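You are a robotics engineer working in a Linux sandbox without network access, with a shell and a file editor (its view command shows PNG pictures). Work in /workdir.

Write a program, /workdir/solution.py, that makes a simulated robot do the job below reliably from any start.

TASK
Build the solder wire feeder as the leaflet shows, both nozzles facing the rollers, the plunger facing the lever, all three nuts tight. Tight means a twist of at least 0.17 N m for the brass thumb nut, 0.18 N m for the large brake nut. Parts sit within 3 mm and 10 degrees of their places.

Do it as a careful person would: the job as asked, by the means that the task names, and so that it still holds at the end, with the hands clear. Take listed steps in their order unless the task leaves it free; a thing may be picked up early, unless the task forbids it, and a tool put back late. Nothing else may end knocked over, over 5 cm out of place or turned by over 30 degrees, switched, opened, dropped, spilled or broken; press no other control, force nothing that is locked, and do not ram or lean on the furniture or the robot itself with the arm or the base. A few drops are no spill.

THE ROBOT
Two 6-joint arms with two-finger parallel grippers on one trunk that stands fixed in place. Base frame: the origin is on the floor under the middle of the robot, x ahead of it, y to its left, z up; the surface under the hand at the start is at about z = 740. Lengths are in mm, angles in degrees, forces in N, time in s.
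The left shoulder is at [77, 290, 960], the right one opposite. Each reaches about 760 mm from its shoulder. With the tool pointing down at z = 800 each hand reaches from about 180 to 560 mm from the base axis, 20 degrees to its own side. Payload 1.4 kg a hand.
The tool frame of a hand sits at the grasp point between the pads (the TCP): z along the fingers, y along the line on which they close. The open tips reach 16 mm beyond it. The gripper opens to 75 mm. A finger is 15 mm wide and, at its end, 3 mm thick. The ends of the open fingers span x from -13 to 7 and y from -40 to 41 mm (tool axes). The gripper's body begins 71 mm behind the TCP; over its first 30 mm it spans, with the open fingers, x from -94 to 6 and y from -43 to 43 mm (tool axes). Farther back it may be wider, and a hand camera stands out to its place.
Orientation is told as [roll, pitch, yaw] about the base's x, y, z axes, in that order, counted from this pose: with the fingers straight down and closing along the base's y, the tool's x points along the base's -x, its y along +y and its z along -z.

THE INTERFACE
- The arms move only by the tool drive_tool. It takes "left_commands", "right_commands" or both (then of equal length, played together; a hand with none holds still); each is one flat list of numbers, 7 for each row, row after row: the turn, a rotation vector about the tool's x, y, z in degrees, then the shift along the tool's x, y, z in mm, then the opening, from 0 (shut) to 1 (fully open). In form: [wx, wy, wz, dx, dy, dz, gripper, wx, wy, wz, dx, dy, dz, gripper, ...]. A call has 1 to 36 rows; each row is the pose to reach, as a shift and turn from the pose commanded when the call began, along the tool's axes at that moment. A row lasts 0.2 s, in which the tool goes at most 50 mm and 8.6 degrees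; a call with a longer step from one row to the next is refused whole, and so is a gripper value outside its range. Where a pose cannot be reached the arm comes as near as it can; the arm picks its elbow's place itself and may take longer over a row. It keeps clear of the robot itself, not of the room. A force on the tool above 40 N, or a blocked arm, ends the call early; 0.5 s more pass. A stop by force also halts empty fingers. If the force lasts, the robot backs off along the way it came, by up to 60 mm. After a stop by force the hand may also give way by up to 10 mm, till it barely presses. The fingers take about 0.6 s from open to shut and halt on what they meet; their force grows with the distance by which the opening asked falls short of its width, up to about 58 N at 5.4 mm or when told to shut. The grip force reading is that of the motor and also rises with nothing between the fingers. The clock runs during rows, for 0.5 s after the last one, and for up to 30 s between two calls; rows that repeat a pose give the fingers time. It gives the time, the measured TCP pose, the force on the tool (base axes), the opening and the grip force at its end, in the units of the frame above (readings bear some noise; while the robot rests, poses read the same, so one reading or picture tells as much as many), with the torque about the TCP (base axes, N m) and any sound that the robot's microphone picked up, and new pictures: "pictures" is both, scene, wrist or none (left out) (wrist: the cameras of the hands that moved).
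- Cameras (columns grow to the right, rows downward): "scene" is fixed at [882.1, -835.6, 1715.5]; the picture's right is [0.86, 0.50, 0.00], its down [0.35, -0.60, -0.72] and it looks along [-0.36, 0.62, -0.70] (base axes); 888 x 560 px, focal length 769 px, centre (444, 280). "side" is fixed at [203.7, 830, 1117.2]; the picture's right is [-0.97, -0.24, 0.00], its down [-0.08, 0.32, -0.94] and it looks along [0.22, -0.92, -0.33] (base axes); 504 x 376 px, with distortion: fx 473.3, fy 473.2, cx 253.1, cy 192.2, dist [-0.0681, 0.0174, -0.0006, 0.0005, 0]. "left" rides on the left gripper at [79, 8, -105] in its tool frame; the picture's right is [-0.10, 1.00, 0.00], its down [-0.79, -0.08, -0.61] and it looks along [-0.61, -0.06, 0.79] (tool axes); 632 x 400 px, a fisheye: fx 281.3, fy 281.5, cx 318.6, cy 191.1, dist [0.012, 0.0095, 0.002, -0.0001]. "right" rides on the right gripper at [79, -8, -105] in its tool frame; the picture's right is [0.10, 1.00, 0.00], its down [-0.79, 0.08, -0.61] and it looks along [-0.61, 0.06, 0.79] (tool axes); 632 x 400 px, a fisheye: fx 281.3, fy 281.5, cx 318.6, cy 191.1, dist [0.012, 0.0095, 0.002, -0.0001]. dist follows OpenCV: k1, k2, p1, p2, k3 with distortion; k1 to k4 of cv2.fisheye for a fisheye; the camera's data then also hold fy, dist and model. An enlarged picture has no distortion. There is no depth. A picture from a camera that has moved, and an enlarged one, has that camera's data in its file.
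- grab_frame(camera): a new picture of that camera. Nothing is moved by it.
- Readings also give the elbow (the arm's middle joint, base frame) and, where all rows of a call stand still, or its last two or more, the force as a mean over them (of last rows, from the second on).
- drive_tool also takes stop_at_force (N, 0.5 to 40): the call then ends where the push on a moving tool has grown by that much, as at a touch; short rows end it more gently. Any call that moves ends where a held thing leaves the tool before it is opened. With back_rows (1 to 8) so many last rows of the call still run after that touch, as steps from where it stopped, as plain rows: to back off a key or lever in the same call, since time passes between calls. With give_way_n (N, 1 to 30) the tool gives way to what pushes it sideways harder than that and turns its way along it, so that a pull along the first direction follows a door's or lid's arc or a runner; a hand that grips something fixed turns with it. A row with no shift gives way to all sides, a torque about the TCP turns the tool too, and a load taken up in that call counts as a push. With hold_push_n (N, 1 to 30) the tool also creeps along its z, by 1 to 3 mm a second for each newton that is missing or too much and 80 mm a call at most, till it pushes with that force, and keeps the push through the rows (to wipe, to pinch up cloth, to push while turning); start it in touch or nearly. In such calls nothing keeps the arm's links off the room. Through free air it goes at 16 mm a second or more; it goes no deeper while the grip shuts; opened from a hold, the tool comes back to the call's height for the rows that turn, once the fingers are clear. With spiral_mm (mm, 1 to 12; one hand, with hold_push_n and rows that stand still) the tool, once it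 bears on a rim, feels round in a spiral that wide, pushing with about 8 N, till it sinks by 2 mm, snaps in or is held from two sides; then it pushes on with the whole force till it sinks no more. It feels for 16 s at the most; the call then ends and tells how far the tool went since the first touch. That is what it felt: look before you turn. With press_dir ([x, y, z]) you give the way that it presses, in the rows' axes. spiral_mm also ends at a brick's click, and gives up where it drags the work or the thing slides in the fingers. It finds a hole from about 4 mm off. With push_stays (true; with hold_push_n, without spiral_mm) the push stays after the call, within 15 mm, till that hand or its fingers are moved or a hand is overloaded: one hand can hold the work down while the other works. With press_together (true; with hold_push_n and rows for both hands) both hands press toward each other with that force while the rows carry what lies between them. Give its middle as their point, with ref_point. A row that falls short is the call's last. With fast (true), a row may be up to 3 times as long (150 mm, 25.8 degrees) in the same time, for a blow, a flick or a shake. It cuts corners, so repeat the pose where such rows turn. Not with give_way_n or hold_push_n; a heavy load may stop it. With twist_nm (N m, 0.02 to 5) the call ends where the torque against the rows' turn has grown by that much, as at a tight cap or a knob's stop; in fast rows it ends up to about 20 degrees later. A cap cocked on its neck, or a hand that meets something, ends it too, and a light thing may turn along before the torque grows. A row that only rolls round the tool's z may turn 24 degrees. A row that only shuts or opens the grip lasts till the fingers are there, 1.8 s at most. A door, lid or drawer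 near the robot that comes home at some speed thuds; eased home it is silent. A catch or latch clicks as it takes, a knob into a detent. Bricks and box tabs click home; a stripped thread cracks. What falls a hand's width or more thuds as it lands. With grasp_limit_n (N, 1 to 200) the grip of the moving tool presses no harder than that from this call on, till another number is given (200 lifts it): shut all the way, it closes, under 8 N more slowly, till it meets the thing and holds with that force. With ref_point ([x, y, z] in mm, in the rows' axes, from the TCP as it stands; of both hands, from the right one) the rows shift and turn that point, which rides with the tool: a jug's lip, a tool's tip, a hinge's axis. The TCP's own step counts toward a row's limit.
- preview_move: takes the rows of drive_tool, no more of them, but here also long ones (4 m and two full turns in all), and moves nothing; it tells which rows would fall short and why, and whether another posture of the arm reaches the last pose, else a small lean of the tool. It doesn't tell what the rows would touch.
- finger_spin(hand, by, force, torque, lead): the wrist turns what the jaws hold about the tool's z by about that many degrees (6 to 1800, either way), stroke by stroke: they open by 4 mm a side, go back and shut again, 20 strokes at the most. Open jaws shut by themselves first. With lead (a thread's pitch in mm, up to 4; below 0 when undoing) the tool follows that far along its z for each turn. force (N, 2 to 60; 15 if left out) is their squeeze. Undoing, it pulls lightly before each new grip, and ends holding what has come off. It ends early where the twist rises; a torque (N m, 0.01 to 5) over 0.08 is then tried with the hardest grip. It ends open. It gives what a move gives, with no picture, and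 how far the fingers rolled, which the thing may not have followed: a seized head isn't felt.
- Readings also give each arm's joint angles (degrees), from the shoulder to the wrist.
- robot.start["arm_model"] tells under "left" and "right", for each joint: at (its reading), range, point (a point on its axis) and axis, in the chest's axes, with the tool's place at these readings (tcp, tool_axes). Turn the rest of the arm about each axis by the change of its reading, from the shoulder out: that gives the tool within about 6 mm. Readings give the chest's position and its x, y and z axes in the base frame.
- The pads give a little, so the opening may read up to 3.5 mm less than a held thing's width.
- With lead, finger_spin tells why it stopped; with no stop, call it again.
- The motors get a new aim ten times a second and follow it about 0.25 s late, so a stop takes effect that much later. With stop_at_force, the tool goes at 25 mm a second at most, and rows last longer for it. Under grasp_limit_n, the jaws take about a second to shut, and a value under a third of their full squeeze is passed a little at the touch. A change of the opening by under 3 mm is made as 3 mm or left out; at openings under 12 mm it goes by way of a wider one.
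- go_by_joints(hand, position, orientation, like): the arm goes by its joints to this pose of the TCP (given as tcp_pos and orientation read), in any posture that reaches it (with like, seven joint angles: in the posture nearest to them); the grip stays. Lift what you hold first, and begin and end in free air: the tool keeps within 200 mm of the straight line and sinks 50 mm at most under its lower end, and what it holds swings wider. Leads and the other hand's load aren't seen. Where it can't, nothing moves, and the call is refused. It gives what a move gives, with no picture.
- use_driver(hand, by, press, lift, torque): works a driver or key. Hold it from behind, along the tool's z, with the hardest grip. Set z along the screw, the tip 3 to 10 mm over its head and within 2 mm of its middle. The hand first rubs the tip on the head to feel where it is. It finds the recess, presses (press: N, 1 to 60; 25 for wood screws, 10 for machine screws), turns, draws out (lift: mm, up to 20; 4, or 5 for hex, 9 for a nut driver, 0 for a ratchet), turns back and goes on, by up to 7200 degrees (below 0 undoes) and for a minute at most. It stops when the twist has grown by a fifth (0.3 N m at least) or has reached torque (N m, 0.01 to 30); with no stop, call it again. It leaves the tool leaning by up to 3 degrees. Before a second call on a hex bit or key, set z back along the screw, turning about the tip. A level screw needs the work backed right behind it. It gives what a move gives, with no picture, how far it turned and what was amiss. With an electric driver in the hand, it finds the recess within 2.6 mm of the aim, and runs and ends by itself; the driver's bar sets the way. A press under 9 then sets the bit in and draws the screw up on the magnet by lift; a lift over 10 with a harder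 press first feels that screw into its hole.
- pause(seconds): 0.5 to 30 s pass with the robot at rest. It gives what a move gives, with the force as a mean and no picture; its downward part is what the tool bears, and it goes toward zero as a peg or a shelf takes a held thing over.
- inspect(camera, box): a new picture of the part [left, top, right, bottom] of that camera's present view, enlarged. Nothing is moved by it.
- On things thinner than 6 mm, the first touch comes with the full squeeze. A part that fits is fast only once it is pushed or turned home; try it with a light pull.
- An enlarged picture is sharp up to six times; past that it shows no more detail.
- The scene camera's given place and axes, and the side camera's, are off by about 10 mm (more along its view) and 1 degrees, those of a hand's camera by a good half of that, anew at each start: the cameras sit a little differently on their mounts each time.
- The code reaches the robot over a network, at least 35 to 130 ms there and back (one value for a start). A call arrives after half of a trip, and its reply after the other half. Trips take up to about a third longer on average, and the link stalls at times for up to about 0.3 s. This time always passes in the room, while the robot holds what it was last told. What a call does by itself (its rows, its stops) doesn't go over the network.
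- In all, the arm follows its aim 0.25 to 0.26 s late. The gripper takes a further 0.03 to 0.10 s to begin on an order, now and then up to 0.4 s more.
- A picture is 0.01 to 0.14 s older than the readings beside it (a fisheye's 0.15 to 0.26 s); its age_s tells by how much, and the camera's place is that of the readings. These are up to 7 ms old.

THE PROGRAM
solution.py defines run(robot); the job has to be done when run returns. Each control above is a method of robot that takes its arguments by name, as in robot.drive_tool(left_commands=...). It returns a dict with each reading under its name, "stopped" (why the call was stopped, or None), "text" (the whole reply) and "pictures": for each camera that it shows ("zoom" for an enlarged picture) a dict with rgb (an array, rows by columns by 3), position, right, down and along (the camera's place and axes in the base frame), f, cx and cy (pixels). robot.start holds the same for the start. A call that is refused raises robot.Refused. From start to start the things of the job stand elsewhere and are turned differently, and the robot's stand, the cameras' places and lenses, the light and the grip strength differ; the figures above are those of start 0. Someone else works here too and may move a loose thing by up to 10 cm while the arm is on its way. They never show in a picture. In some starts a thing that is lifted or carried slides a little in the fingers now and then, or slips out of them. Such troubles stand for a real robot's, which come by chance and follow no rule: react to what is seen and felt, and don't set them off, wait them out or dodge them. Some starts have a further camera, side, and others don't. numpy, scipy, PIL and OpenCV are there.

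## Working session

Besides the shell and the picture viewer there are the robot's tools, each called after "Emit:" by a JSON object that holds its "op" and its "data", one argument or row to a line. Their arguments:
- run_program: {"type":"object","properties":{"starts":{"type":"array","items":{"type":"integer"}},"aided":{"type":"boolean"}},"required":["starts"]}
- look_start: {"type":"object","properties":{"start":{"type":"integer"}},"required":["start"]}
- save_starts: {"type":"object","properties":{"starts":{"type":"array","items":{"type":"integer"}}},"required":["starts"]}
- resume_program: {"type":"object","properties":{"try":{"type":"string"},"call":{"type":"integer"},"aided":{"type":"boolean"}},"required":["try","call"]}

Start 0 reads:
t: 0.0
left_tcp_pos: [310.1, 128.5, 991.2]
left_orientation: [0.0, -0.5, -0.5]
left_contact_force: [-0.6, 0.2, 0.7]
left_ft_torque: [-0.01, -0.01, -0.01]
left_opening: 75.1
left_finger_force: 0.1
left_joint angles: [30.5, 14.8, 0.0, 85.2, 79.5, 90.3, 29.9]
left_elbow: [134.9, 255.8, 1214.8]
right_tcp_pos: [303.4, -139.5, 969.8]
right_orientation: [0.7, -0.2, 0.6]
right_contact_force: [-0.4, -0.7, -0.1]
right_ft_torque: [0.02, 0.0, -0.03]
right_opening: 75.1
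right_finger_force: 0.0
right_joint angles: [29.0, 12.0, 0.0, 93.6, 73.9, 89.5, 28.4]
right_elbow: [126.0, -263.9, 1217.8]
chest position: [-0.1, -0.0, 959.9]
chest axes: [[1.0, 0.0004, 0.0], [-0.0004, 1.0, 0.0], [0.0, 0.0, 1.0]]
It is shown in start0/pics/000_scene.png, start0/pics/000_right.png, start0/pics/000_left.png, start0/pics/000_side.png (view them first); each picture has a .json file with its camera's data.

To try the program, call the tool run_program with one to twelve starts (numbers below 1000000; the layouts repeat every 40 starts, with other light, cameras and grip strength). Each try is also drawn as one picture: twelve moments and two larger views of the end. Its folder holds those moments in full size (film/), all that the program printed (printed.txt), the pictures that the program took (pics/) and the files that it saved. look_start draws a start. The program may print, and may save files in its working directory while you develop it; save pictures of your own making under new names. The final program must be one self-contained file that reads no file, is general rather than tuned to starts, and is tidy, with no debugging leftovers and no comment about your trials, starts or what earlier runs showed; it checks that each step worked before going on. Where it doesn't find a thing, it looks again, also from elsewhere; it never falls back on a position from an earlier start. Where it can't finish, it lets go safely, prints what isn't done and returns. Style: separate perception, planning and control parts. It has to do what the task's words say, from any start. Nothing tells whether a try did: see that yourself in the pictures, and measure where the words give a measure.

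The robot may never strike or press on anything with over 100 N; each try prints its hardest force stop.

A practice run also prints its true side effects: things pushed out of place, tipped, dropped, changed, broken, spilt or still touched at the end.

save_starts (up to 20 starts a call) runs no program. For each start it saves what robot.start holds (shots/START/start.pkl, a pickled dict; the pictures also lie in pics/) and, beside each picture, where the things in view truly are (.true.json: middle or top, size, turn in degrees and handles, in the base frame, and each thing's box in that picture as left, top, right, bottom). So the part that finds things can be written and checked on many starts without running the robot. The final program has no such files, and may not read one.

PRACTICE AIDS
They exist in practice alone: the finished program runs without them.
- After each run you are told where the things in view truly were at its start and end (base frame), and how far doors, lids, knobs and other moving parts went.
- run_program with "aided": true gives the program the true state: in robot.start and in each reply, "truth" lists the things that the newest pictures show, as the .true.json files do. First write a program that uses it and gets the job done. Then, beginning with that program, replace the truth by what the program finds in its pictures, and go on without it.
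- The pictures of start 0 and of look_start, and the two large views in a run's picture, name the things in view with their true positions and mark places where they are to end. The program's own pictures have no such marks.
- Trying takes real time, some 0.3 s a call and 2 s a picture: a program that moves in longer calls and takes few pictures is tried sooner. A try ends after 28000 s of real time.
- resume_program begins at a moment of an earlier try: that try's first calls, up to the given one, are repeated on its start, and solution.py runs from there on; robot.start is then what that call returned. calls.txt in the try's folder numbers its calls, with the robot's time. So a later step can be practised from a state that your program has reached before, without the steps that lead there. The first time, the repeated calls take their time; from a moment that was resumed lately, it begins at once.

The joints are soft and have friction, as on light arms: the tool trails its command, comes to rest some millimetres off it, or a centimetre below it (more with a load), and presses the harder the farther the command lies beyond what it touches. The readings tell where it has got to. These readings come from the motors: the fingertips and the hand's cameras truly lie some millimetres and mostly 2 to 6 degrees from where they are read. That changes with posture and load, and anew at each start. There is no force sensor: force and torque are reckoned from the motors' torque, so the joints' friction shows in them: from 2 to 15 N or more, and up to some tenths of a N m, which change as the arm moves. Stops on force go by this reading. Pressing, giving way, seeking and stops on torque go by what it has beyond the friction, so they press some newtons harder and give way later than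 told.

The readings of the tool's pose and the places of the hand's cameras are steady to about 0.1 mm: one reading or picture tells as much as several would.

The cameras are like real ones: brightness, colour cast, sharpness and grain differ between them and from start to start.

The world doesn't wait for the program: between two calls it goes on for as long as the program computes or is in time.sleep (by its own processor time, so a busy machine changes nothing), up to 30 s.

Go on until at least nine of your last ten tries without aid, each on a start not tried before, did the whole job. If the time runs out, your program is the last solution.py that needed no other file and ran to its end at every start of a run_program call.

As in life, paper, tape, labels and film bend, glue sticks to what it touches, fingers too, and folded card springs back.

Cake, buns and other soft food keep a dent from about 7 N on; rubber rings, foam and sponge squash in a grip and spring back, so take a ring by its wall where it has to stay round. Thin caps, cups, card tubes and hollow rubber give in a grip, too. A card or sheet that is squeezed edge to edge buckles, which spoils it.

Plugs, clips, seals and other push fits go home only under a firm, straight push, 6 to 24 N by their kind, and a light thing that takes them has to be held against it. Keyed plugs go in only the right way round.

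```bash
cd /workdir; ls -laR . | head -60; for f in start0/pics/*.json; do echo $f; cat $f; echo; done; nproc; free -g
```

```text
.:
total 16
drwxr-xr-x  4 agent agent 4096 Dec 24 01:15 .
drwxr-xr-x 22 root  root  4096 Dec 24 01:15 ..
drwxr-xr-x  2 agent agent 4096 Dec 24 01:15 pics
drwxr-xr-x  3 agent agent 4096 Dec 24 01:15 start0

./pics:
total 8
drwxr-xr-x 2 agent agent 4096 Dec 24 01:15 .
drwxr-xr-x 4 agent agent 4096 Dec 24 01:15 ..

./start0:
total 12
drwxr-xr-x 3 agent agent 4096 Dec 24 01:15 .
drwxr-xr-x 4 agent agent 4096 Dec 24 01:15 ..
drwxr-xr-x 2 agent agent 4096 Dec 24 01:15 pics

./start0/pics:
total 1768
drwxr-xr-x 2 agent agent   4096 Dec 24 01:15 .
drwxr-xr-x 3 agent agent   4096 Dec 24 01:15 ..
-rw-r--r-- 1 agent agent    271 Jan  1  1970 000_left.json
-rw-r--r-- 1 agent agent 340385 Jan  1  1970 000_left.png
-rw-r--r-- 1 agent agent    270 Jan  1  1970 000_right.json
-rw-r--r-- 1 agent agent 362943 Jan  1  1970 000_right.png
-rw-r--r-- 1 agent agent    195 Jan  1  1970 000_scene.json
-rw-r--r-- 1 agent agent 758867 Jan  1  1970 000_scene.png
-rw-r--r-- 1 agent agent    275 Jan  1  1970 000_side.json
-rw-r--r-- 1 agent agent 314346 Jan  1  1970 000_side.png
start0/pics/000_left.json
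{"position": [229.4, 136.7, 1094.6], "right": [0.1069, 0.9943, 0.0003], "down": [0.7807, -0.0841, 0.6192], "along": [0.6157, -0.0659, -0.7852], "f": 281.3, "cx": 318.6, "cy": 191.1, "fy": 281.5, "dist": [0.012, 0.0095, 0.002, -0.0001], "model": "fisheye", "age_s": 0.162}
start0/pics/000_right.json
{"position": [223.7, -148.6, 1074.4], "right": [-0.1081, 0.9941, 0.0106], "down": [0.7838, 0.0787, 0.616], "along": [0.6115, 0.0749, -0.7877], "f": 281.3, "cx": 318.6, "cy": 191.1, "fy": 281.5, "dist": [0.012, 0.0095, 0.002, -0.0001], "model": "fisheye", "age_s": 0.166}
start0/pics/000_scene.json
{"position": [882.1, -835.6, 1715.5], "right": [0.8634, 0.5045, 0.0], "down": [0.3512, -0.601, -0.7179], "along": [-0.3622, 0.6199, -0.6961], "f": 769.3, "cx": 444.0, "cy": 280.0, "age_s": 0.044}
start0/pics/000_side.json
{"position": [203.7, 830.0, 1117.2], "right": [-0.9717, -0.236, 0.0], "down": [-0.0776, 0.3196, -0.9444], "along": [0.2229, -0.9177, -0.3289], "f": 473.3, "cx": 253.1, "cy": 192.2, "fy": 473.2, "dist": [-0.0681, 0.0174, -0.0006, 0.0005, 0], "model": "radial", "age_s": 0.043}
2
               total        used        free      shared  buff/cache   available
Mem:               3           0           3           0           0           3
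Swap:              0           0           0
```

View /workdir/start0/pics/000_scene.png

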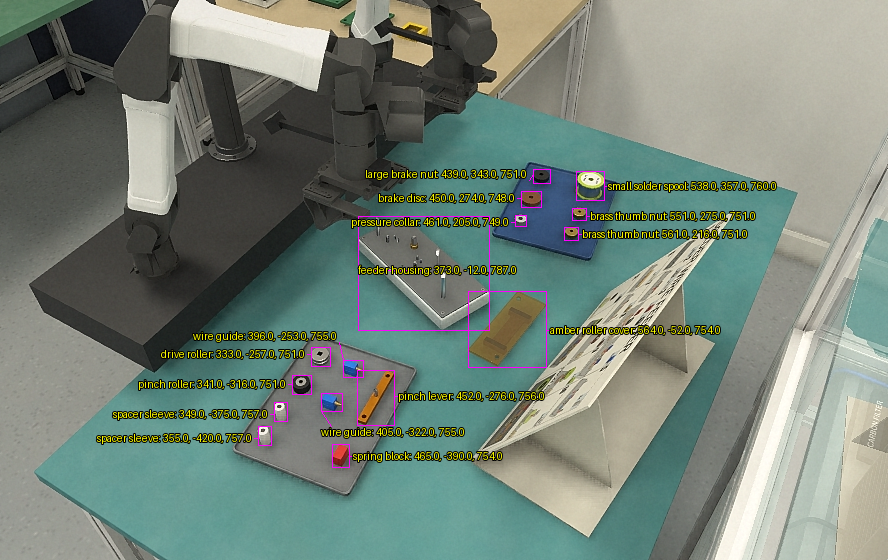

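View /workdir/start0/pics/000_right.png

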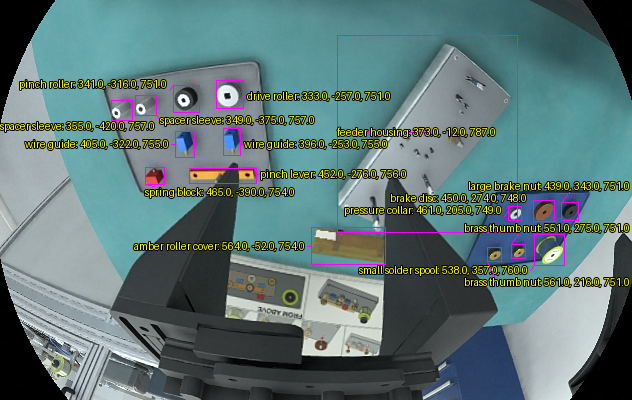

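View /workdir/start0/pics/000_left.png

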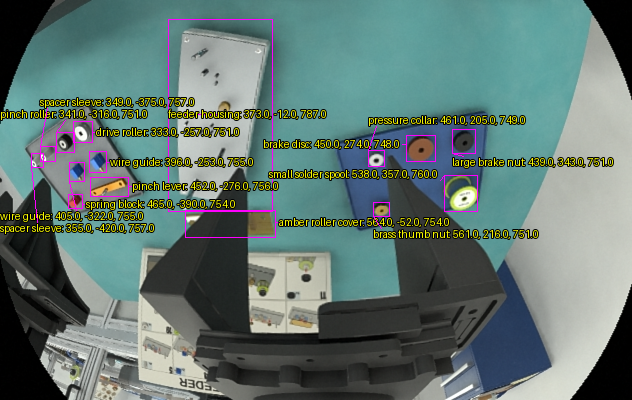

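View /workdir/start0/pics/000_side.png

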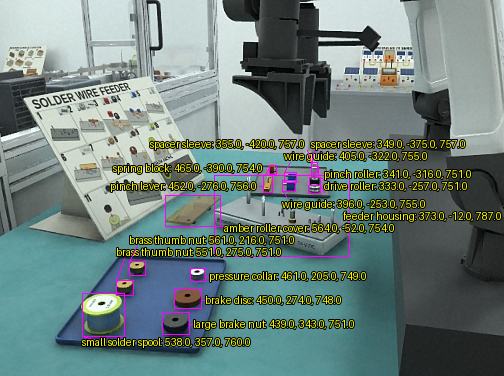

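Emit:
{"op": "save_starts", "data": {
  "starts": [0,1,2,3,4,5,6,7,8,9,10,11,12,13,14,15,16,17,18,19]
}}

```text
shots/0: start.pkl, pics/000_scene.true.json, pics/000_right.true.json, pics/000_left.true.json, pics/000_side.true.json
shots/1: start.pkl, pics/000_scene.true.json, pics/000_right.true.json, pics/000_left.true.json, pics/000_side.true.json
shots/2: start.pkl, pics/000_scene.true.json, pics/000_right.true.json, pics/000_left.true.json, pics/000_side.true.json
shots/3: start.pkl, pics/000_scene.true.json, pics/000_right.true.json, pics/000_left.true.json, pics/000_side.true.json
shots/4: start.pkl, pics/000_scene.true.json, pics/000_right.true.json, pics/000_left.true.json, pics/000_side.true.json
shots/5: start.pkl, pics/000_scene.true.json, pics/000_right.true.json, pics/000_left.true.json, pics/000_side.true.json
shots/6: start.pkl, pics/000_scene.true.json, pics/000_right.true.json, pics/000_left.true.json, pics/000_side.true.json
shots/7: start.pkl, pics/000_scene.true.json, pics/000_right.true.json, pics/000_left.true.json, pics/000_side.true.json
shots/8: start.pkl, pics/000_scene.true.json, pics/000_right.true.json, pics/000_left.true.json, pics/000_side.true.json
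shots/9: start.pkl, pics/000_scene.true.json, pics/000_right.true.json, pics/000_left.true.json, pics/000_side.true.json
shots/10: start.pkl, pics/000_scene.true.json, pics/000_right.true.json, pics/000_left.true.json, pics/000_side.true.json
shots/11: start.pkl, pics/000_scene.true.json, pics/000_right.true.json, pics/000_left.true.json, pics/000_side.true.json
shots/12: start.pkl, pics/000_scene.true.json, pics/000_right.true.json, pics/000_left.true.json, pics/000_side.true.json
shots/13: start.pkl, pics/000_scene.true.json, pics/000_right.true.json, pics/000_left.true.json, pics/000_side.true.json
shots/14: start.pkl, pics/000_scene.true.json, pics/000_right.true.json, pics/000_left.true.json, pics/000_side.true.json
shots/15: start.pkl, pics/000_scene.true.json, pics/000_right.true.json, pics/000_left.true.json, pics/000_side.true.json
shots/16: start.pkl, pics/000_scene.true.json, pics/000_right.true.json, pics/000_left.true.json, pics/000_side.true.json
shots/17: start.pkl, pics/000_scene.true.json, pics/000_right.true.json, pics/000_left.true.json, pics/000_side.true.json
shots/18: start.pkl, pics/000_scene.true.json, pics/000_right.true.json, pics/000_left.true.json, pics/000_side.true.json
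shots/19: start.pkl, pics/000_scene.true.json, pics/000_right.true.json, pics/000_left.true.json, pics/000_side.true.json
```

Emit:
{"op": "look_start", "data": {
  "start": 1
}}

```text
t: 0.0
left_tcp_pos: [235.6, 488.8, 1013.3]
left_orientation: [0.6, -0.1, 0.6]
left_contact_force: [-0.3, 0.3, -0.2]
left_ft_torque: [-0.01, 0.04, 0.0]
left_opening: 75.0
left_finger_force: 0.1
left_joint angles: [-40.5, 3.8, 0.0, 93.1, 82.7, 90.4, -40.0]
left_elbow: [87.8, 324.0, 1222.9]
right_tcp_pos: [278.6, -429.8, 966.2]
right_orientation: [-0.3, 0.8, -0.4]
right_contact_force: [-0.3, -0.7, -0.8]
right_ft_torque: [-0.01, 0.0, 0.01]
right_opening: 75.0
right_finger_force: 0.0
right_joint angles: [-26.0, 5.2, 0.0, 102.5, 72.9, 90.6, -25.6]
right_elbow: [98.9, -319.0, 1223.0]
chest position: [-0.1, 0.1, 959.9]
chest axes: [[1.0, 0.0004, 0.0], [-0.0004, 1.0, 0.0], [0.0, 0.0, 1.0]]
pictures: runs/002_start1/pics/000_scene.png, runs/002_start1/pics/000_right.png, runs/002_start1/pics/000_left.png, runs/002_start1/pics/000_side.png
```

```bash
cd /workdir; ls shots/0 shots/0/pics; cat shots/0/pics/000_scene.true.json; python3 -c "
import pickle
s=pickle.load(open('shots/0/start.pkl','rb'))
for k,v in s.items():
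    if k=='pictures':
        for c,p in v.items(): print(c,{kk:(vv if kk!='rgb' else vv.shape) for kk,vv in p.items()})
    else: print(k,v)
"; python3 -c "import cv2,numpy,scipy,sys; print(cv2.__version__,numpy.__version__,scipy.__version__,sys.version)"; pip list 2>/dev/null; which gcc g++ cc
```

```text
shots/0:
pics
start.pkl

shots/0/pics:
000_left.json
000_left.png
000_left.true.json
000_right.json
000_right.png
000_right.true.json
000_scene.json
000_scene.png
000_scene.true.json
000_side.json
000_side.png
000_side.true.json
{"time_s": 0.0, "things": [{"name": "feeder housing", "centre": [373.0, -12.0, 787.0], "size": [250.0, 104.0, 94.0], "yaw": 158.0, "tilt": 0, "foot_top_z": [740.0, 834.0], "box": [358, 216, 489, 330]}, {"name": "drive roller", "centre": [333.0, -257.0, 751.0], "size": [28.0, 28.0, 14.0], "yaw": -82.0, "tilt": 0, "foot_top_z": [744.0, 758.0], "box": [311, 347, 330, 366]}, {"name": "pinch lever", "centre": [452.0, -276.0, 756.0], "size": [100.0, 14.0, 25.0], "yaw": -82.0, "tilt": 0, "foot_top_z": [744.0, 769.0], "box": [357, 370, 394, 425]}, {"name": "pinch roller", "centre": [341.0, -316.0, 751.0], "size": [27.0, 27.0, 14.0], "yaw": -82.0, "tilt": 0, "foot_top_z": [744.0, 758.0], "box": [292, 375, 311, 394]}, {"name": "spring block", "centre": [465.0, -390.0, 754.0], "size": [22.0, 19.0, 20.0], "yaw": -82.0, "tilt": 0, "foot_top_z": [744.0, 764.0], "box": [332, 444, 349, 467]}, {"name": "wire guide", "centre": [396.0, -253.0, 755.0], "size": [30.0, 12.0, 22.0], "yaw": 8.0, "tilt": 0, "foot_top_z": [744.0, 766.0], "box": [343, 360, 363, 377]}, {"name": "wire guide", "centre": [405.0, -322.0, 755.0], "size": [30.0, 12.0, 22.0], "yaw": 8.0, "tilt": 0, "foot_top_z": [744.0, 766.0], "box": [321, 393, 342, 411]}, {"name": "spacer sleeve", "centre":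 [349.0, -375.0, 757.0], "size": [15.0, 15.0, 27.0], "yaw": -82.0, "tilt": 0, "foot_top_z": [744.0, 771.0], "box": [274, 402, 287, 421]}, {"name": "spacer sleeve", "centre": [355.0, -420.0, 757.0], "size": [15.0, 15.0, 27.0], "yaw": -82.0, "tilt": 0, "foot_top_z": [744.0, 771.0], "box": [258, 426, 271, 445]}, {"name": "amber roller cover", "centre": [564.0, -52.0, 754.0], "size": [158.0, 56.0, 5.0], "yaw": -94.0, "tilt": 0, "foot_top_z": [752.0, 757.0], "box": [468, 291, 546, 367]}, {"name": "brake disc", "centre": [450.0, 274.0, 748.0], "size": [40.0, 40.0, 9.0], "yaw": -81.0, "tilt": 0, "foot_top_z": [744.0, 753.0], "box": [521, 191, 541, 207]}, {"name": "small solder spool", "centre": [538.0, 357.0, 760.0], "size": [52.0, 52.0, 32.0], "yaw": -81.0, "tilt": 0, "foot_top_z": [744.0, 776.0], "box": [576, 171, 604, 200]}, {"name": "pressure collar", "centre": [461.0, 205.0, 749.0], "size": [22.0, 22.0, 10.0], "yaw": -81.0, "tilt": 0, "foot_top_z": [744.0, 754.0], "box": [515, 215, 526, 226]}, {"name": "brass thumb nut", "centre": [551.0, 275.0, 751.0], "size": [25.0, 25.0, 15.0], "yaw": 99.0, "tilt": 0, "foot_top_z": [744.0, 759.0], "box": [572, 208, 586, 220]}, {"name": "brass thumb nut", "centre": [561.0, 216.0, 751.0], "size": [25.0, 25.0, 15.0], "yaw": 99.0, "tilt": 0, "foot_top_z": [744.0, 759.0], "box": [564, 227, 578, 240]}, {"name": "large brake nut", "centre": [439.0, 343.0, 751.0], "size": [34.0, 34.0, 15.0], "yaw": 99.0, "tilt": 0, "foot_top_z": [744.0, 759.0], "box": [533, 169, 550, 183]}]}stopped None
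text t: 0.0
left_tcp_pos: [310.1, 128.5, 991.2]
left_orientation: [0.0, -0.5, -0.5]
left_contact_force: [-0.6, 0.2, 0.7]
left_ft_torque: [-0.01, -0.01, -0.01]
left_opening: 75.1
left_finger_force: 0.1
left_joint angles: [30.5, 14.8, 0.0, 85.2, 79.5, 90.3, 29.9]
left_elbow: [134.9, 255.8, 1214.8]
right_tcp_pos: [303.4, -139.5, 969.8]
right_orientation: [0.7, -0.2, 0.6]
right_contact_force: [-0.4, -0.7, -0.1]
right_ft_torque: [0.02, 0.0, -0.03]
right_opening: 75.1
right_finger_force: 0.0
right_joint angles: [29.0, 12.0, 0.0, 93.6, 73.9, 89.5, 28.4]
right_elbow: [126.0, -263.9, 1217.8]
chest position: [-0.1, -0.0, 959.9]
chest axes: [[1.0, 0.0004, 0.0], [-0.0004, 1.0, 0.0], [0.0, 0.0, 1.0]]
t 0.0
left_tcp_pos [310.1, 128.5, 991.2]
left_orientation [0.0, -0.5, -0.5]
left_contact_force [-0.6, 0.2, 0.7]
left_ft_torque [-0.01, -0.01, -0.01]
left_opening 75.1
left_finger_force 0.1
left_joint angles [30.5, 14.8, 0.0, 85.2, 79.5, 90.3, 29.9]
left_elbow [134.9, 255.8, 1214.8]
right_tcp_pos [303.4, -139.5, 969.8]
right_orientation [0.7, -0.2, 0.6]
right_contact_force [-0.4, -0.7, -0.1]
right_ft_torque [0.02, 0.0, -0.03]
right_opening 75.1
right_finger_force 0.0
right_joint angles [29.0, 12.0, 0.0, 93.6, 73.9, 89.5, 28.4]
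right_elbow [126.0, -263.9, 1217.8]
chest position [-0.1, -0.0, 959.9]
chest axes [[1.0, 0.0004, 0.0], [-0.0004, 1.0, 0.0], [0.0, 0.0, 1.0]]
scene {'position': array([ 882.1, -835.6, 1715.5]), 'right': array([0.8634, 0.5045, 0.    ]), 'down': array([ 0.3512, -0.601 , -0.7179]), 'along': array([-0.3622,  0.6199, -0.6961]), 'f': 769.3, 'cx': 444.0, 'cy': 280.0, 'age_s': 0.044, 'rgb': (560, 888, 3)}
right {'position': array([ 223.7, -148.6, 1074.4]), 'right': array([-0.1081,  0.9941,  0.0106]), 'down': array([0.7838, 0.0787, 0.616 ]), 'along': array([ 0.6115,  0.0749, -0.7877]), 'f': 281.3, 'cx': 318.6, 'cy': 191.1, 'fy': 281.5, 'dist': array([ 0.012 ,  0.0095,  0.002 , -0.0001]), 'model': 'fisheye', 'age_s': 0.166, 'rgb': (400, 632, 3)}
left {'position': array([ 229.4,  136.7, 1094.6]), 'right': array([1.069e-01, 9.943e-01, 3.000e-04]), 'down': array([ 0.7807, -0.0841,  0.6192]), 'along': array([ 0.6157, -0.0659, -0.7852]), 'f': 281.3, 'cx': 318.6, 'cy': 191.1, 'fy': 281.5, 'dist': array([ 0.012 ,  0.0095,  0.002 , -0.0001]), 'model': 'fisheye', 'age_s': 0.162, 'rgb': (400, 632, 3)}
side {'position': array([ 203.7,  830. , 1117.2]), 'right': array([-0.9717, -0.236 ,  0.    ]), 'down': array([-0.0776,  0.3196, -0.9444]), 'along': array([ 0.2229, -0.9177, -0.3289]), 'f': 473.3, 'cx': 253.1, 'cy': 192.2, 'fy': 473.2, 'dist': array([-0.0681,  0.0174, -0.0006,  0.0005,  0.    ]), 'model': 'radial', 'age_s': 0.043, 'rgb': (376, 504, 3)}
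arm_model {'left': {'at': [30.46, 14.79, 0.0, 85.22, 79.55, 90.26, 29.89], 'range': [[-148.0, 173.0], [-88.0, 118.0], [0.0, 0.0], [2.0, 175.0], [-88.0, 88.0], [2.0, 178.0], [-118.0, 118.0]], 'point': [[60.0, 300.0, -40.9], [77.2, 289.8, 0.0], [77.2, 289.8, 0.0], [135.3, 255.7, 255.3], [352.3, 128.1, 271.8], [386.8, 107.8, 198.1], [353.1, 127.8, 162.5]], 'axis': [[0.0, 0.0, -1.0], [0.5069, 0.862, 0.0], [0.0, 0.0, 0.0], [0.5069, 0.862, 0.0], [0.5069, 0.862, 0.0], [0.862, -0.5069, 0.0079], [-0.009, 0.0001, 1.0]], 'slides': [False, False, False, False, False, False, False], 'tcp': [310.3, 128.2, 31.1], 'tool_axes': [[-0.9999, 0.0099, -0.009], [0.0099, 1.0, -0.0001], [0.009, -0.0001, -1.0]]}, 'right': {'at': [28.99, 12.04, 0.0, 93.57, 73.89, 89.52, 28.4], 'range': [[-148.0, 173.0], [-88.0, 118.0], [0.0, 0.0], [2.0, 175.0], [-88.0, 88.0], [2.0, 178.0], [-118.0, 118.0]], 'point': [[60.0, -300.0, -40.9], [77.5, -290.3, 0.0], [77.5, -290.3, 0.0], [125.6, -263.6, 258.2], [346.2, -141.4, 250.0], [381.3, -122.0, 176.4], [346.9, -140.7, 140.7]], 'axis': [[0.0, 0.0, 1.0], [-0.4846, 0.8747, 0.0], [0.0, 0.0, 0.0], [-0.4846, 0.8747, 0.0], [-0.4846, 0.8747, 0.0], [-0.8747, -0.4846, -0.0087], [0.0036, 0.0115, -0.9999]], 'slides': [False, False, False, False, False, False, False], 'tcp': [303.4, -139.7, 9.6], 'tool_axes': [[-0.9999, -0.0103, -0.0037], [-0.0103, 0.9999, 0.0115], [0.0036, 0.0115, -0.9999]]}}
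4.12.0 2.3.5 1.16.1 3.13.15 (main, Aug  5 2026, 12:25:43) [GCC 15.3.0]which: no gcc in (/usr/local/sbin:/usr/local/bin:/usr/sbin:/usr/bin:/sbin:/bin)
which: no g++ in (/usr/local/sbin:/usr/local/bin:/usr/sbin:/usr/bin:/sbin:/bin)
which: no cc in (/usr/local/sbin:/usr/local/bin:/usr/sbin:/usr/bin:/sbin:/bin)
```

View /workdir/runs/002_start1/pics/000_scene.png

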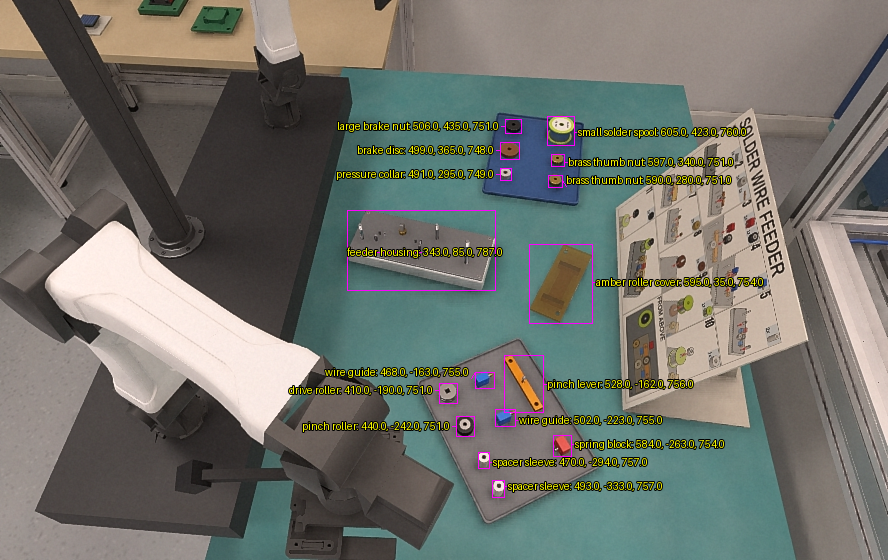

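Emit:
{"op": "save_starts", "data": {
  "starts": [20,21,22,23,24,25,26,27,28,29,30,31,32,33,34,35,36,37,38,39]
}}

```text
shots/20: start.pkl, pics/000_scene.true.json, pics/000_right.true.json, pics/000_left.true.json, pics/000_side.true.json
shots/21: start.pkl, pics/000_scene.true.json, pics/000_right.true.json, pics/000_left.true.json, pics/000_side.true.json
shots/22: start.pkl, pics/000_scene.true.json, pics/000_right.true.json, pics/000_left.true.json, pics/000_side.true.json
shots/23: start.pkl, pics/000_scene.true.json, pics/000_right.true.json, pics/000_left.true.json, pics/000_side.true.json
shots/24: start.pkl, pics/000_scene.true.json, pics/000_right.true.json, pics/000_left.true.json, pics/000_side.true.json
shots/25: start.pkl, pics/000_scene.true.json, pics/000_right.true.json, pics/000_left.true.json, pics/000_side.true.json
shots/26: start.pkl, pics/000_scene.true.json, pics/000_right.true.json, pics/000_left.true.json, pics/000_side.true.json
shots/27: start.pkl, pics/000_scene.true.json, pics/000_right.true.json, pics/000_left.true.json, pics/000_side.true.json
shots/28: start.pkl, pics/000_scene.true.json, pics/000_right.true.json, pics/000_left.true.json, pics/000_side.true.json
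shots/29: start.pkl, pics/000_scene.true.json, pics/000_right.true.json, pics/000_left.true.json, pics/000_side.true.json
shots/30: start.pkl, pics/000_scene.true.json, pics/000_right.true.json, pics/000_left.true.json, pics/000_side.true.json
shots/31: start.pkl, pics/000_scene.true.json, pics/000_right.true.json, pics/000_left.true.json, pics/000_side.true.json
shots/32: start.pkl, pics/000_scene.true.json, pics/000_right.true.json, pics/000_left.true.json, pics/000_side.true.json
shots/33: start.pkl, pics/000_scene.true.json, pics/000_right.true.json, pics/000_left.true.json, pics/000_side.true.json
shots/34: start.pkl, pics/000_scene.true.json, pics/000_right.true.json, pics/000_left.true.json, pics/000_side.true.json
shots/35: start.pkl, pics/000_scene.true.json, pics/000_right.true.json, pics/000_left.true.json, pics/000_side.true.json
shots/36: start.pkl, pics/000_scene.true.json, pics/000_right.true.json, pics/000_left.true.json, pics/000_side.true.json
shots/37: start.pkl, pics/000_scene.true.json, pics/000_right.true.json, pics/000_left.true.json, pics/000_side.true.json
shots/38: start.pkl, pics/000_scene.true.json, pics/000_right.true.json, pics/000_left.true.json, pics/000_side.true.json
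shots/39: start.pkl, pics/000_scene.true.json, pics/000_right.true.json, pics/000_left.true.json, pics/000_side.true.json
```

```bash
cd /workdir; mkdir -p dev; cat > dev/tab.py <<'E'
import json,pickle,glob,numpy as np
for i in range(40):
    th={}
    for f in sorted(glob.glob(f'shots/{i}/pics/*.true.json')):
        for t in json.load(open(f))['things']:
            th[(t['name'],tuple(t['centre']))]=t
    s=pickle.load(open(f'shots/{i}/start.pkl','rb'))
    def g(n): 
        return [ (int(t['centre'][0]),int(t['centre'][1]),int(t['yaw'])) for k,t in th.items() if k[0]==n]
    z=[t['foot_top_z'] for k,t in th.items() if k[0]=='feeder housing']
    print(i,len(th),'H',g('feeder housing'),z,'cov',g('amber roller cover'),'lev',g('pinch lever'),'spool',g('small solder spool'),'cam',s['pictures']['scene']['position'].round(),s['pictures']['side']['position'].round(), s['chest position'])
E
python3 dev/tab.py; python3 -c "
import cv2,numpy as np
ims=[cv2.resize(cv2.imread(f'shots/{i}/pics/000_scene.png'),(444,280),interpolation=cv2.INTER_AREA) for i in range(20)]
cv2.imwrite('dev/m.png',np.vstack([np.hstack(ims[r*4:r*4+4]) for r in range(5)]))
"
```

```text
0 16 H [(373, -12, 158)] [[740.0, 834.0]] cov [(564, -52, -94)] lev [(452, -276, -82)] spool [(538, 357, -81)] cam [ 882. -836. 1716.] [ 204.  830. 1117.] [-0.1, -0.0, 959.9]
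1 16 H [(343, 85, 169)] [[740.0, 834.0]] cov [(595, 35, -113)] lev [(528, -162, -60)] spool [(605, 423, -96)] cam [ 434. -575. 1626.] [ -54. -762. 1080.] [-0.1, 0.1, 959.9]
2 16 H [(506, -28, 67)] [[740.0, 834.0]] cov [(671, -69, -85)] lev [(525, -323, -107)] spool [(620, 386, -92)] cam [1036.  402. 1504.] [ 246.  843. 1098.] [-0.1, 0.0, 960.0]
3 16 H [(451, 15, 109)] [[740.0, 834.0]] cov [(625, -51, -92)] lev [(501, -242, -77)] spool [(624, 416, -115)] cam [1097.  273. 1497.] [  10. -748. 1181.] [0.0, -0.1, 960.0]
4 16 H [(430, 104, -85)] [[740.0, 834.0]] cov [(543, 98, -87)] lev [(561, -227, -105)] spool [(421, 480, -82)] cam [-349. -648. 1711.] [ -22.  872. 1062.] [-0.1, 0.0, 960.0]
5 16 H [(389, -88, -92)] [[740.0, 834.0]] cov [(544, -148, -92)] lev [(442, -367, -85)] spool [(449, 334, -92)] cam [ 881.  320. 1559.] [  99. -918. 1108.] [-0.2, 0.1, 959.9]
6 16 H [(338, 5, 17)] [[740.0, 834.0]] cov [(594, -102, -109)] lev [(605, -292, -91)] spool [(539, 330, -79)] cam [ 961.  448. 1444.] [   3. -828. 1146.] [-0.0, -0.2, 959.9]
7 16 H [(494, 27, 24)] [[740.0, 834.0]] cov [(689, 94, -100)] lev [(601, -174, -53)] spool [(533, 446, -64)] cam [ 255.  802. 1422.] [ 451. -929. 1125.] [-0.0, -0.1, 959.9]
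8 16 H [(410, -8, -30)] [[740.0, 834.0]] cov [(660, -4, -102)] lev [(651, -214, -74)] spool [(556, 362, -124)] cam [ 326. -752. 1452.] [  32.  776. 1185.] [-0.0, 0.2, 959.9]
9 16 H [(320, -23, -44)] [[740.0, 834.0]] cov [(556, -98, -90)] lev [(605, -303, -104)] spool [(551, 376, -67)] cam [ 657. -534. 1650.] [ -77. -794. 1163.] [0.2, -0.1, 960.0]
10 16 H [(296, 114, -174)] [[740.0, 834.0]] cov [(568, 89, -99)] lev [(440, -109, -105)] spool [(484, 420, -102)] cam [ 910.  318. 1560.] [ -59.  846. 1052.] [-0.1, 0.1, 960.1]
11 16 H [(381, 26, -38)] [[740.0, 834.0]] cov [(593, 141, -122)] lev [(561, -281, -109)] spool [(527, 446, -86)] cam [ 813. -464. 1607.] [  22.  828. 1101.] [-0.1, 0.1, 960.1]
12 16 H [(373, -50, 177)] [[740.0, 834.0]] cov [(556, 74, -84)] lev [(470, -316, -109)] spool [(413, 283, -88)] cam [ 906.  743. 1637.] [ 187. -884. 1055.] [0.1, -0.0, 959.9]
13 16 H [(334, -68, 26)] [[740.0, 834.0]] cov [(581, -175, -98)] lev [(464, -344, -104)] spool [(365, 315, -65)] cam [ 624.  491. 1573.] [   92. -1190.  1311.] [0.1, -0.0, 959.8]
14 16 H [(358, -58, 124)] [[740.0, 834.0]] cov [(564, -126, -96)] lev [(494, -357, -108)] spool [(614, 321, -97)] cam [ 216. -519. 1678.] [-140. -688. 1230.] [-0.1, -0.0, 959.9]
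15 16 H [(372, 17, -31)] [[740.0, 834.0]] cov [(563, -45, -80)] lev [(420, -282, -106)] spool [(462, 369, -114)] cam [ 929.  358. 1503.] [ 159.  860. 1129.] [-0.1, 0.1, 959.9]
16 16 H [(447, -33, 147)] [[740.0, 834.0]] cov [(663, -12, -83)] lev [(627, -300, -114)] spool [(530, 314, -80)] cam [ 273. -630. 1607.] [  281. -1257.  1273.] [-0.2, 0.1, 959.9]
17 16 H [(474, 30, -74)] [[740.0, 834.0]] cov [(637, 2, -78)] lev [(689, -255, -92)] spool [(533, 388, -103)] cam [ 211. -537. 1629.] [ -113. -1111.  1152.] [-0.1, -0.0, 959.9]
18 16 H [(419, 123, 143)] [[740.0, 834.0]] cov [(605, 58, -85)] lev [(491, -165, -89)] spool [(541, 486, -79)] cam [-176. 1023. 1532.] [ 184. -715. 1195.] [0.0, -0.1, 960.2]
19 16 H [(362, 40, 58)] [[740.0, 834.0]] cov [(594, 97, -78)] lev [(447, -215, -95)] spool [(515, 390, -90)] cam [ 734. -534. 1467.] [ 207.  864. 1056.] [0.1, -0.1, 960.0]
20 16 H [(425, -8, 146)] [[740.0, 834.0]] cov [(617, -69, -96)] lev [(663, -247, -87)] spool [(547, 393, -91)] cam [ 257.  716. 1437.] [ 299. -911. 1096.] [0.0, 0.2, 960.0]
21 16 H [(460, 55, 163)] [[740.0, 834.0]] cov [(675, 95, -88)] lev [(482, -187, -56)] spool [(508, 420, -69)] cam [ 448. -810. 1382.] [ -41.  765. 1075.] [-0.1, 0.1, 960.0]
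22 16 H [(433, 69, -172)] [[740.0, 834.0]] cov [(656, -76, -73)] lev [(505, -190, -77)] spool [(544, 454, -68)] cam [1206.  510. 1835.] [ 110.  872. 1126.] [0.1, -0.1, 960.1]
23 16 H [(441, -126, 51)] [[740.0, 834.0]] cov [(638, -103, -85)] lev [(563, -395, -87)] spool [(661, 257, -112)] cam [ -82. -736. 1890.] [  -50. -1192.  1296.] [-0.1, 0.2, 960.0]
24 16 H [(418, -49, 160)] [[740.0, 834.0]] cov [(605, -92, -85)] lev [(529, -321, -99)] spool [(498, 289, -85)] cam [1164.  249. 1486.] [ 379.  866. 1232.] [-0.0, 0.1, 959.8]
25 16 H [(391, -11, -134)] [[740.0, 834.0]] cov [(569, -47, -90)] lev [(482, -279, -95)] spool [(498, 379, -111)] cam [ 876.  317. 1619.] [   7.  785. 1188.] [0.0, -0.0, 960.0]
26 16 H [(396, -3, 4)] [[740.0, 834.0]] cov [(622, -24, -82)] lev [(604, -316, -122)] spool [(485, 308, -97)] cam [ 308. -610. 1611.] [ 352.  759. 1232.] [-0.0, 0.1, 960.0]
27 16 H [(405, 103, 96)] [[740.0, 834.0]] cov [(582, 57, -90)] lev [(570, -147, -71)] spool [(505, 444, -91)] cam [ 942.  -87. 1657.] [ -41. 1191. 1104.] [0.0, 0.0, 959.9]
28 16 H [(440, -89, -94)] [[740.0, 834.0]] cov [(606, -8, -108)] lev [(638, -330, -65)] spool [(582, 309, -89)] cam [ 823.  665. 1473.] [ -702. -1102.  1525.] [0.0, -0.1, 960.0]
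29 16 H [(451, -85, 99)] [[740.0, 834.0]] cov [(575, -69, -82)] lev [(509, -365, -93)] spool [(604, 314, -103)] cam [ 939. -917. 1692.] [  12. -862. 1072.] [0.0, -0.1, 960.1]
30 16 H [(372, -64, -72)] [[740.0, 834.0]] cov [(513, -103, -86)] lev [(480, -297, -90)] spool [(567, 318, -102)] cam [ 986.  387. 1418.] [ -57. -697. 1262.] [-0.3, 0.1, 960.0]
31 16 H [(318, 33, 25)] [[740.0, 834.0]] cov [(575, 14, -97)] lev [(501, -206, -63)] spool [(435, 373, -81)] cam [ 947.  371. 1484.] [ 225.  846. 1140.] [-0.1, -0.0, 960.1]
32 16 H [(433, -83, 180)] [[740.0, 834.0]] cov [(622, -107, -90)] lev [(485, -370, -94)] spool [(628, 223, -117)] cam [ 827. -608. 1521.] [  73. -867. 1182.] [-0.1, 0.0, 960.1]
33 16 H [(394, 52, -60)] [[740.0, 834.0]] cov [(580, 72, -104)] lev [(521, -201, -100)] spool [(418, 473, -73)] cam [1237.  544. 1729.] [ 181.  914. 1155.] [-0.1, -0.1, 960.0]
34 16 H [(284, -65, 38)] [[740.0, 834.0]] cov [(526, -83, -119)] lev [(486, -332, -76)] spool [(447, 274, -86)] cam [ 404.  634. 1396.] [ 192. -940. 1060.] [0.1, 0.1, 960.0]
35 16 H [(429, -128, 26)] [[740.0, 834.0]] cov [(620, -154, -95)] lev [(583, -362, -101)] spool [(448, 265, -79)] cam [ 307.  401. 1663.] [ 201. 1030. 1395.] [-0.0, 0.0, 959.9]
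36 16 H [(416, -97, -67)] [[740.0, 834.0]] cov [(576, -50, -101)] lev [(490, -371, -80)] spool [(601, 282, -110)] cam [ 997.  168. 1624.] [  -32. -1168.  1386.] [0.0, -0.0, 960.0]
37 16 H [(339, -87, -157)] [[740.0, 834.0]] cov [(540, -56, -80)] lev [(497, -335, -63)] spool [(428, 335, -61)] cam [ -20. -762. 1367.] [ -12.  711. 1180.] [-0.0, -0.2, 960.1]
38 16 H [(438, -154, -132)] [[740.0, 834.0]] cov [(650, -98, -79)] lev [(506, -393, -63)] spool [(494, 214, -105)] cam [ 944. -181. 1645.] [ -46. -886. 1112.] [0.0, 0.1, 960.0]
39 16 H [(414, -94, 1)] [[740.0, 834.0]] cov [(606, -46, -80)] lev [(598, -350, -92)] spool [(458, 324, -80)] cam [ 416.  698. 1415.] [ -144. -1179.  1121.] [-0.0, -0.1, 960.0]
```

View /workdir/dev/m.png

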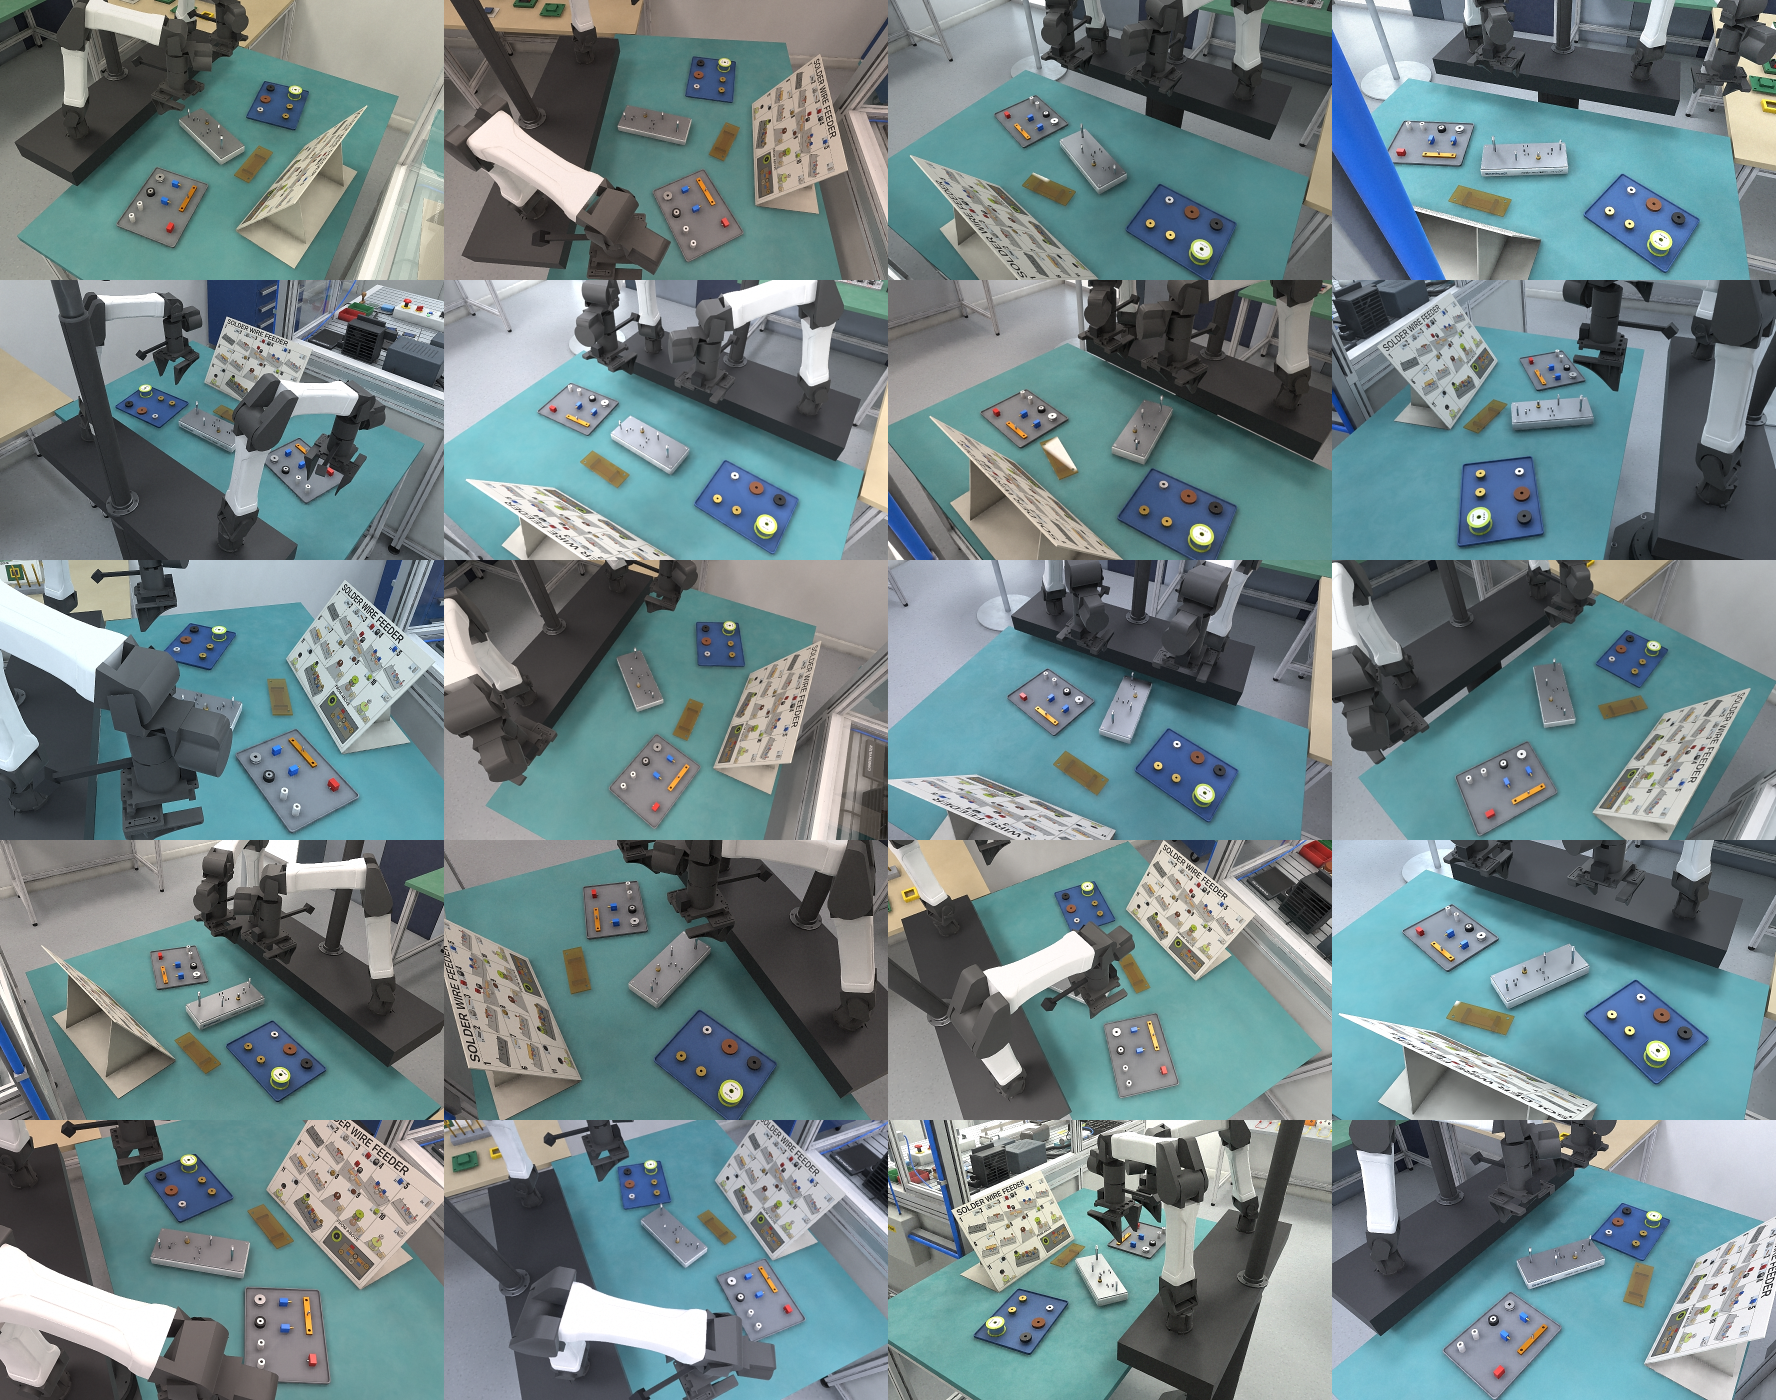

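```bash
cd /workdir; cat > solution.py <<'E'
import numpy as np, cv2, time, os
def save(n,p):
    cv2.imwrite(n+'.png',p['rgb'][:,:,::-1]); print(n,{k:(v if k!='rgb' else v.shape) for k,v in p.items()})
def run(robot):
    print(os.getcwd(), [a for a in dir(robot) if not a.startswith('_')])
    t=time.time()
    r=robot.go_by_joints(hand='left',position=[300,330,1000],orientation=[0,0,0]); print(r['text'],time.time()-t)
    r=robot.go_by_joints(hand='right',position=[560,-40,1090],orientation=[0,-55,0]); print(r['text'],time.time()-t)
    r=robot.grab_frame(camera='right'); print(r['text'],time.time()-t); save('l0',r['pictures']['right'])
    for i,b in enumerate([[170,0,470,200],[170,0,320,100],[320,0,470,100],[170,90,320,190],[320,90,470,190]]):
        r=robot.inspect(camera='right',box=b); print(r['text'],time.time()-t); save(f'lz{i}',r['pictures']['zoom'])
    for i,b in enumerate([[25,70,215,250],[210,170,360,260],[60,250,230,360],[230,150,340,210],[160,180,230,240]]):
        r=robot.inspect(camera='side',box=b); print(time.time()-t); save(f'sz{i}',r['pictures']['zoom'])
    for i,b in enumerate([[350,210,500,335],[280,335,410,430],[240,390,370,480],[460,280,560,375],[500,160,620,250]]):
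        r=robot.inspect(camera='scene',box=b); print(time.time()-t); save(f'cz{i}',r['pictures']['zoom'])
E
```

```text
(no output)
```

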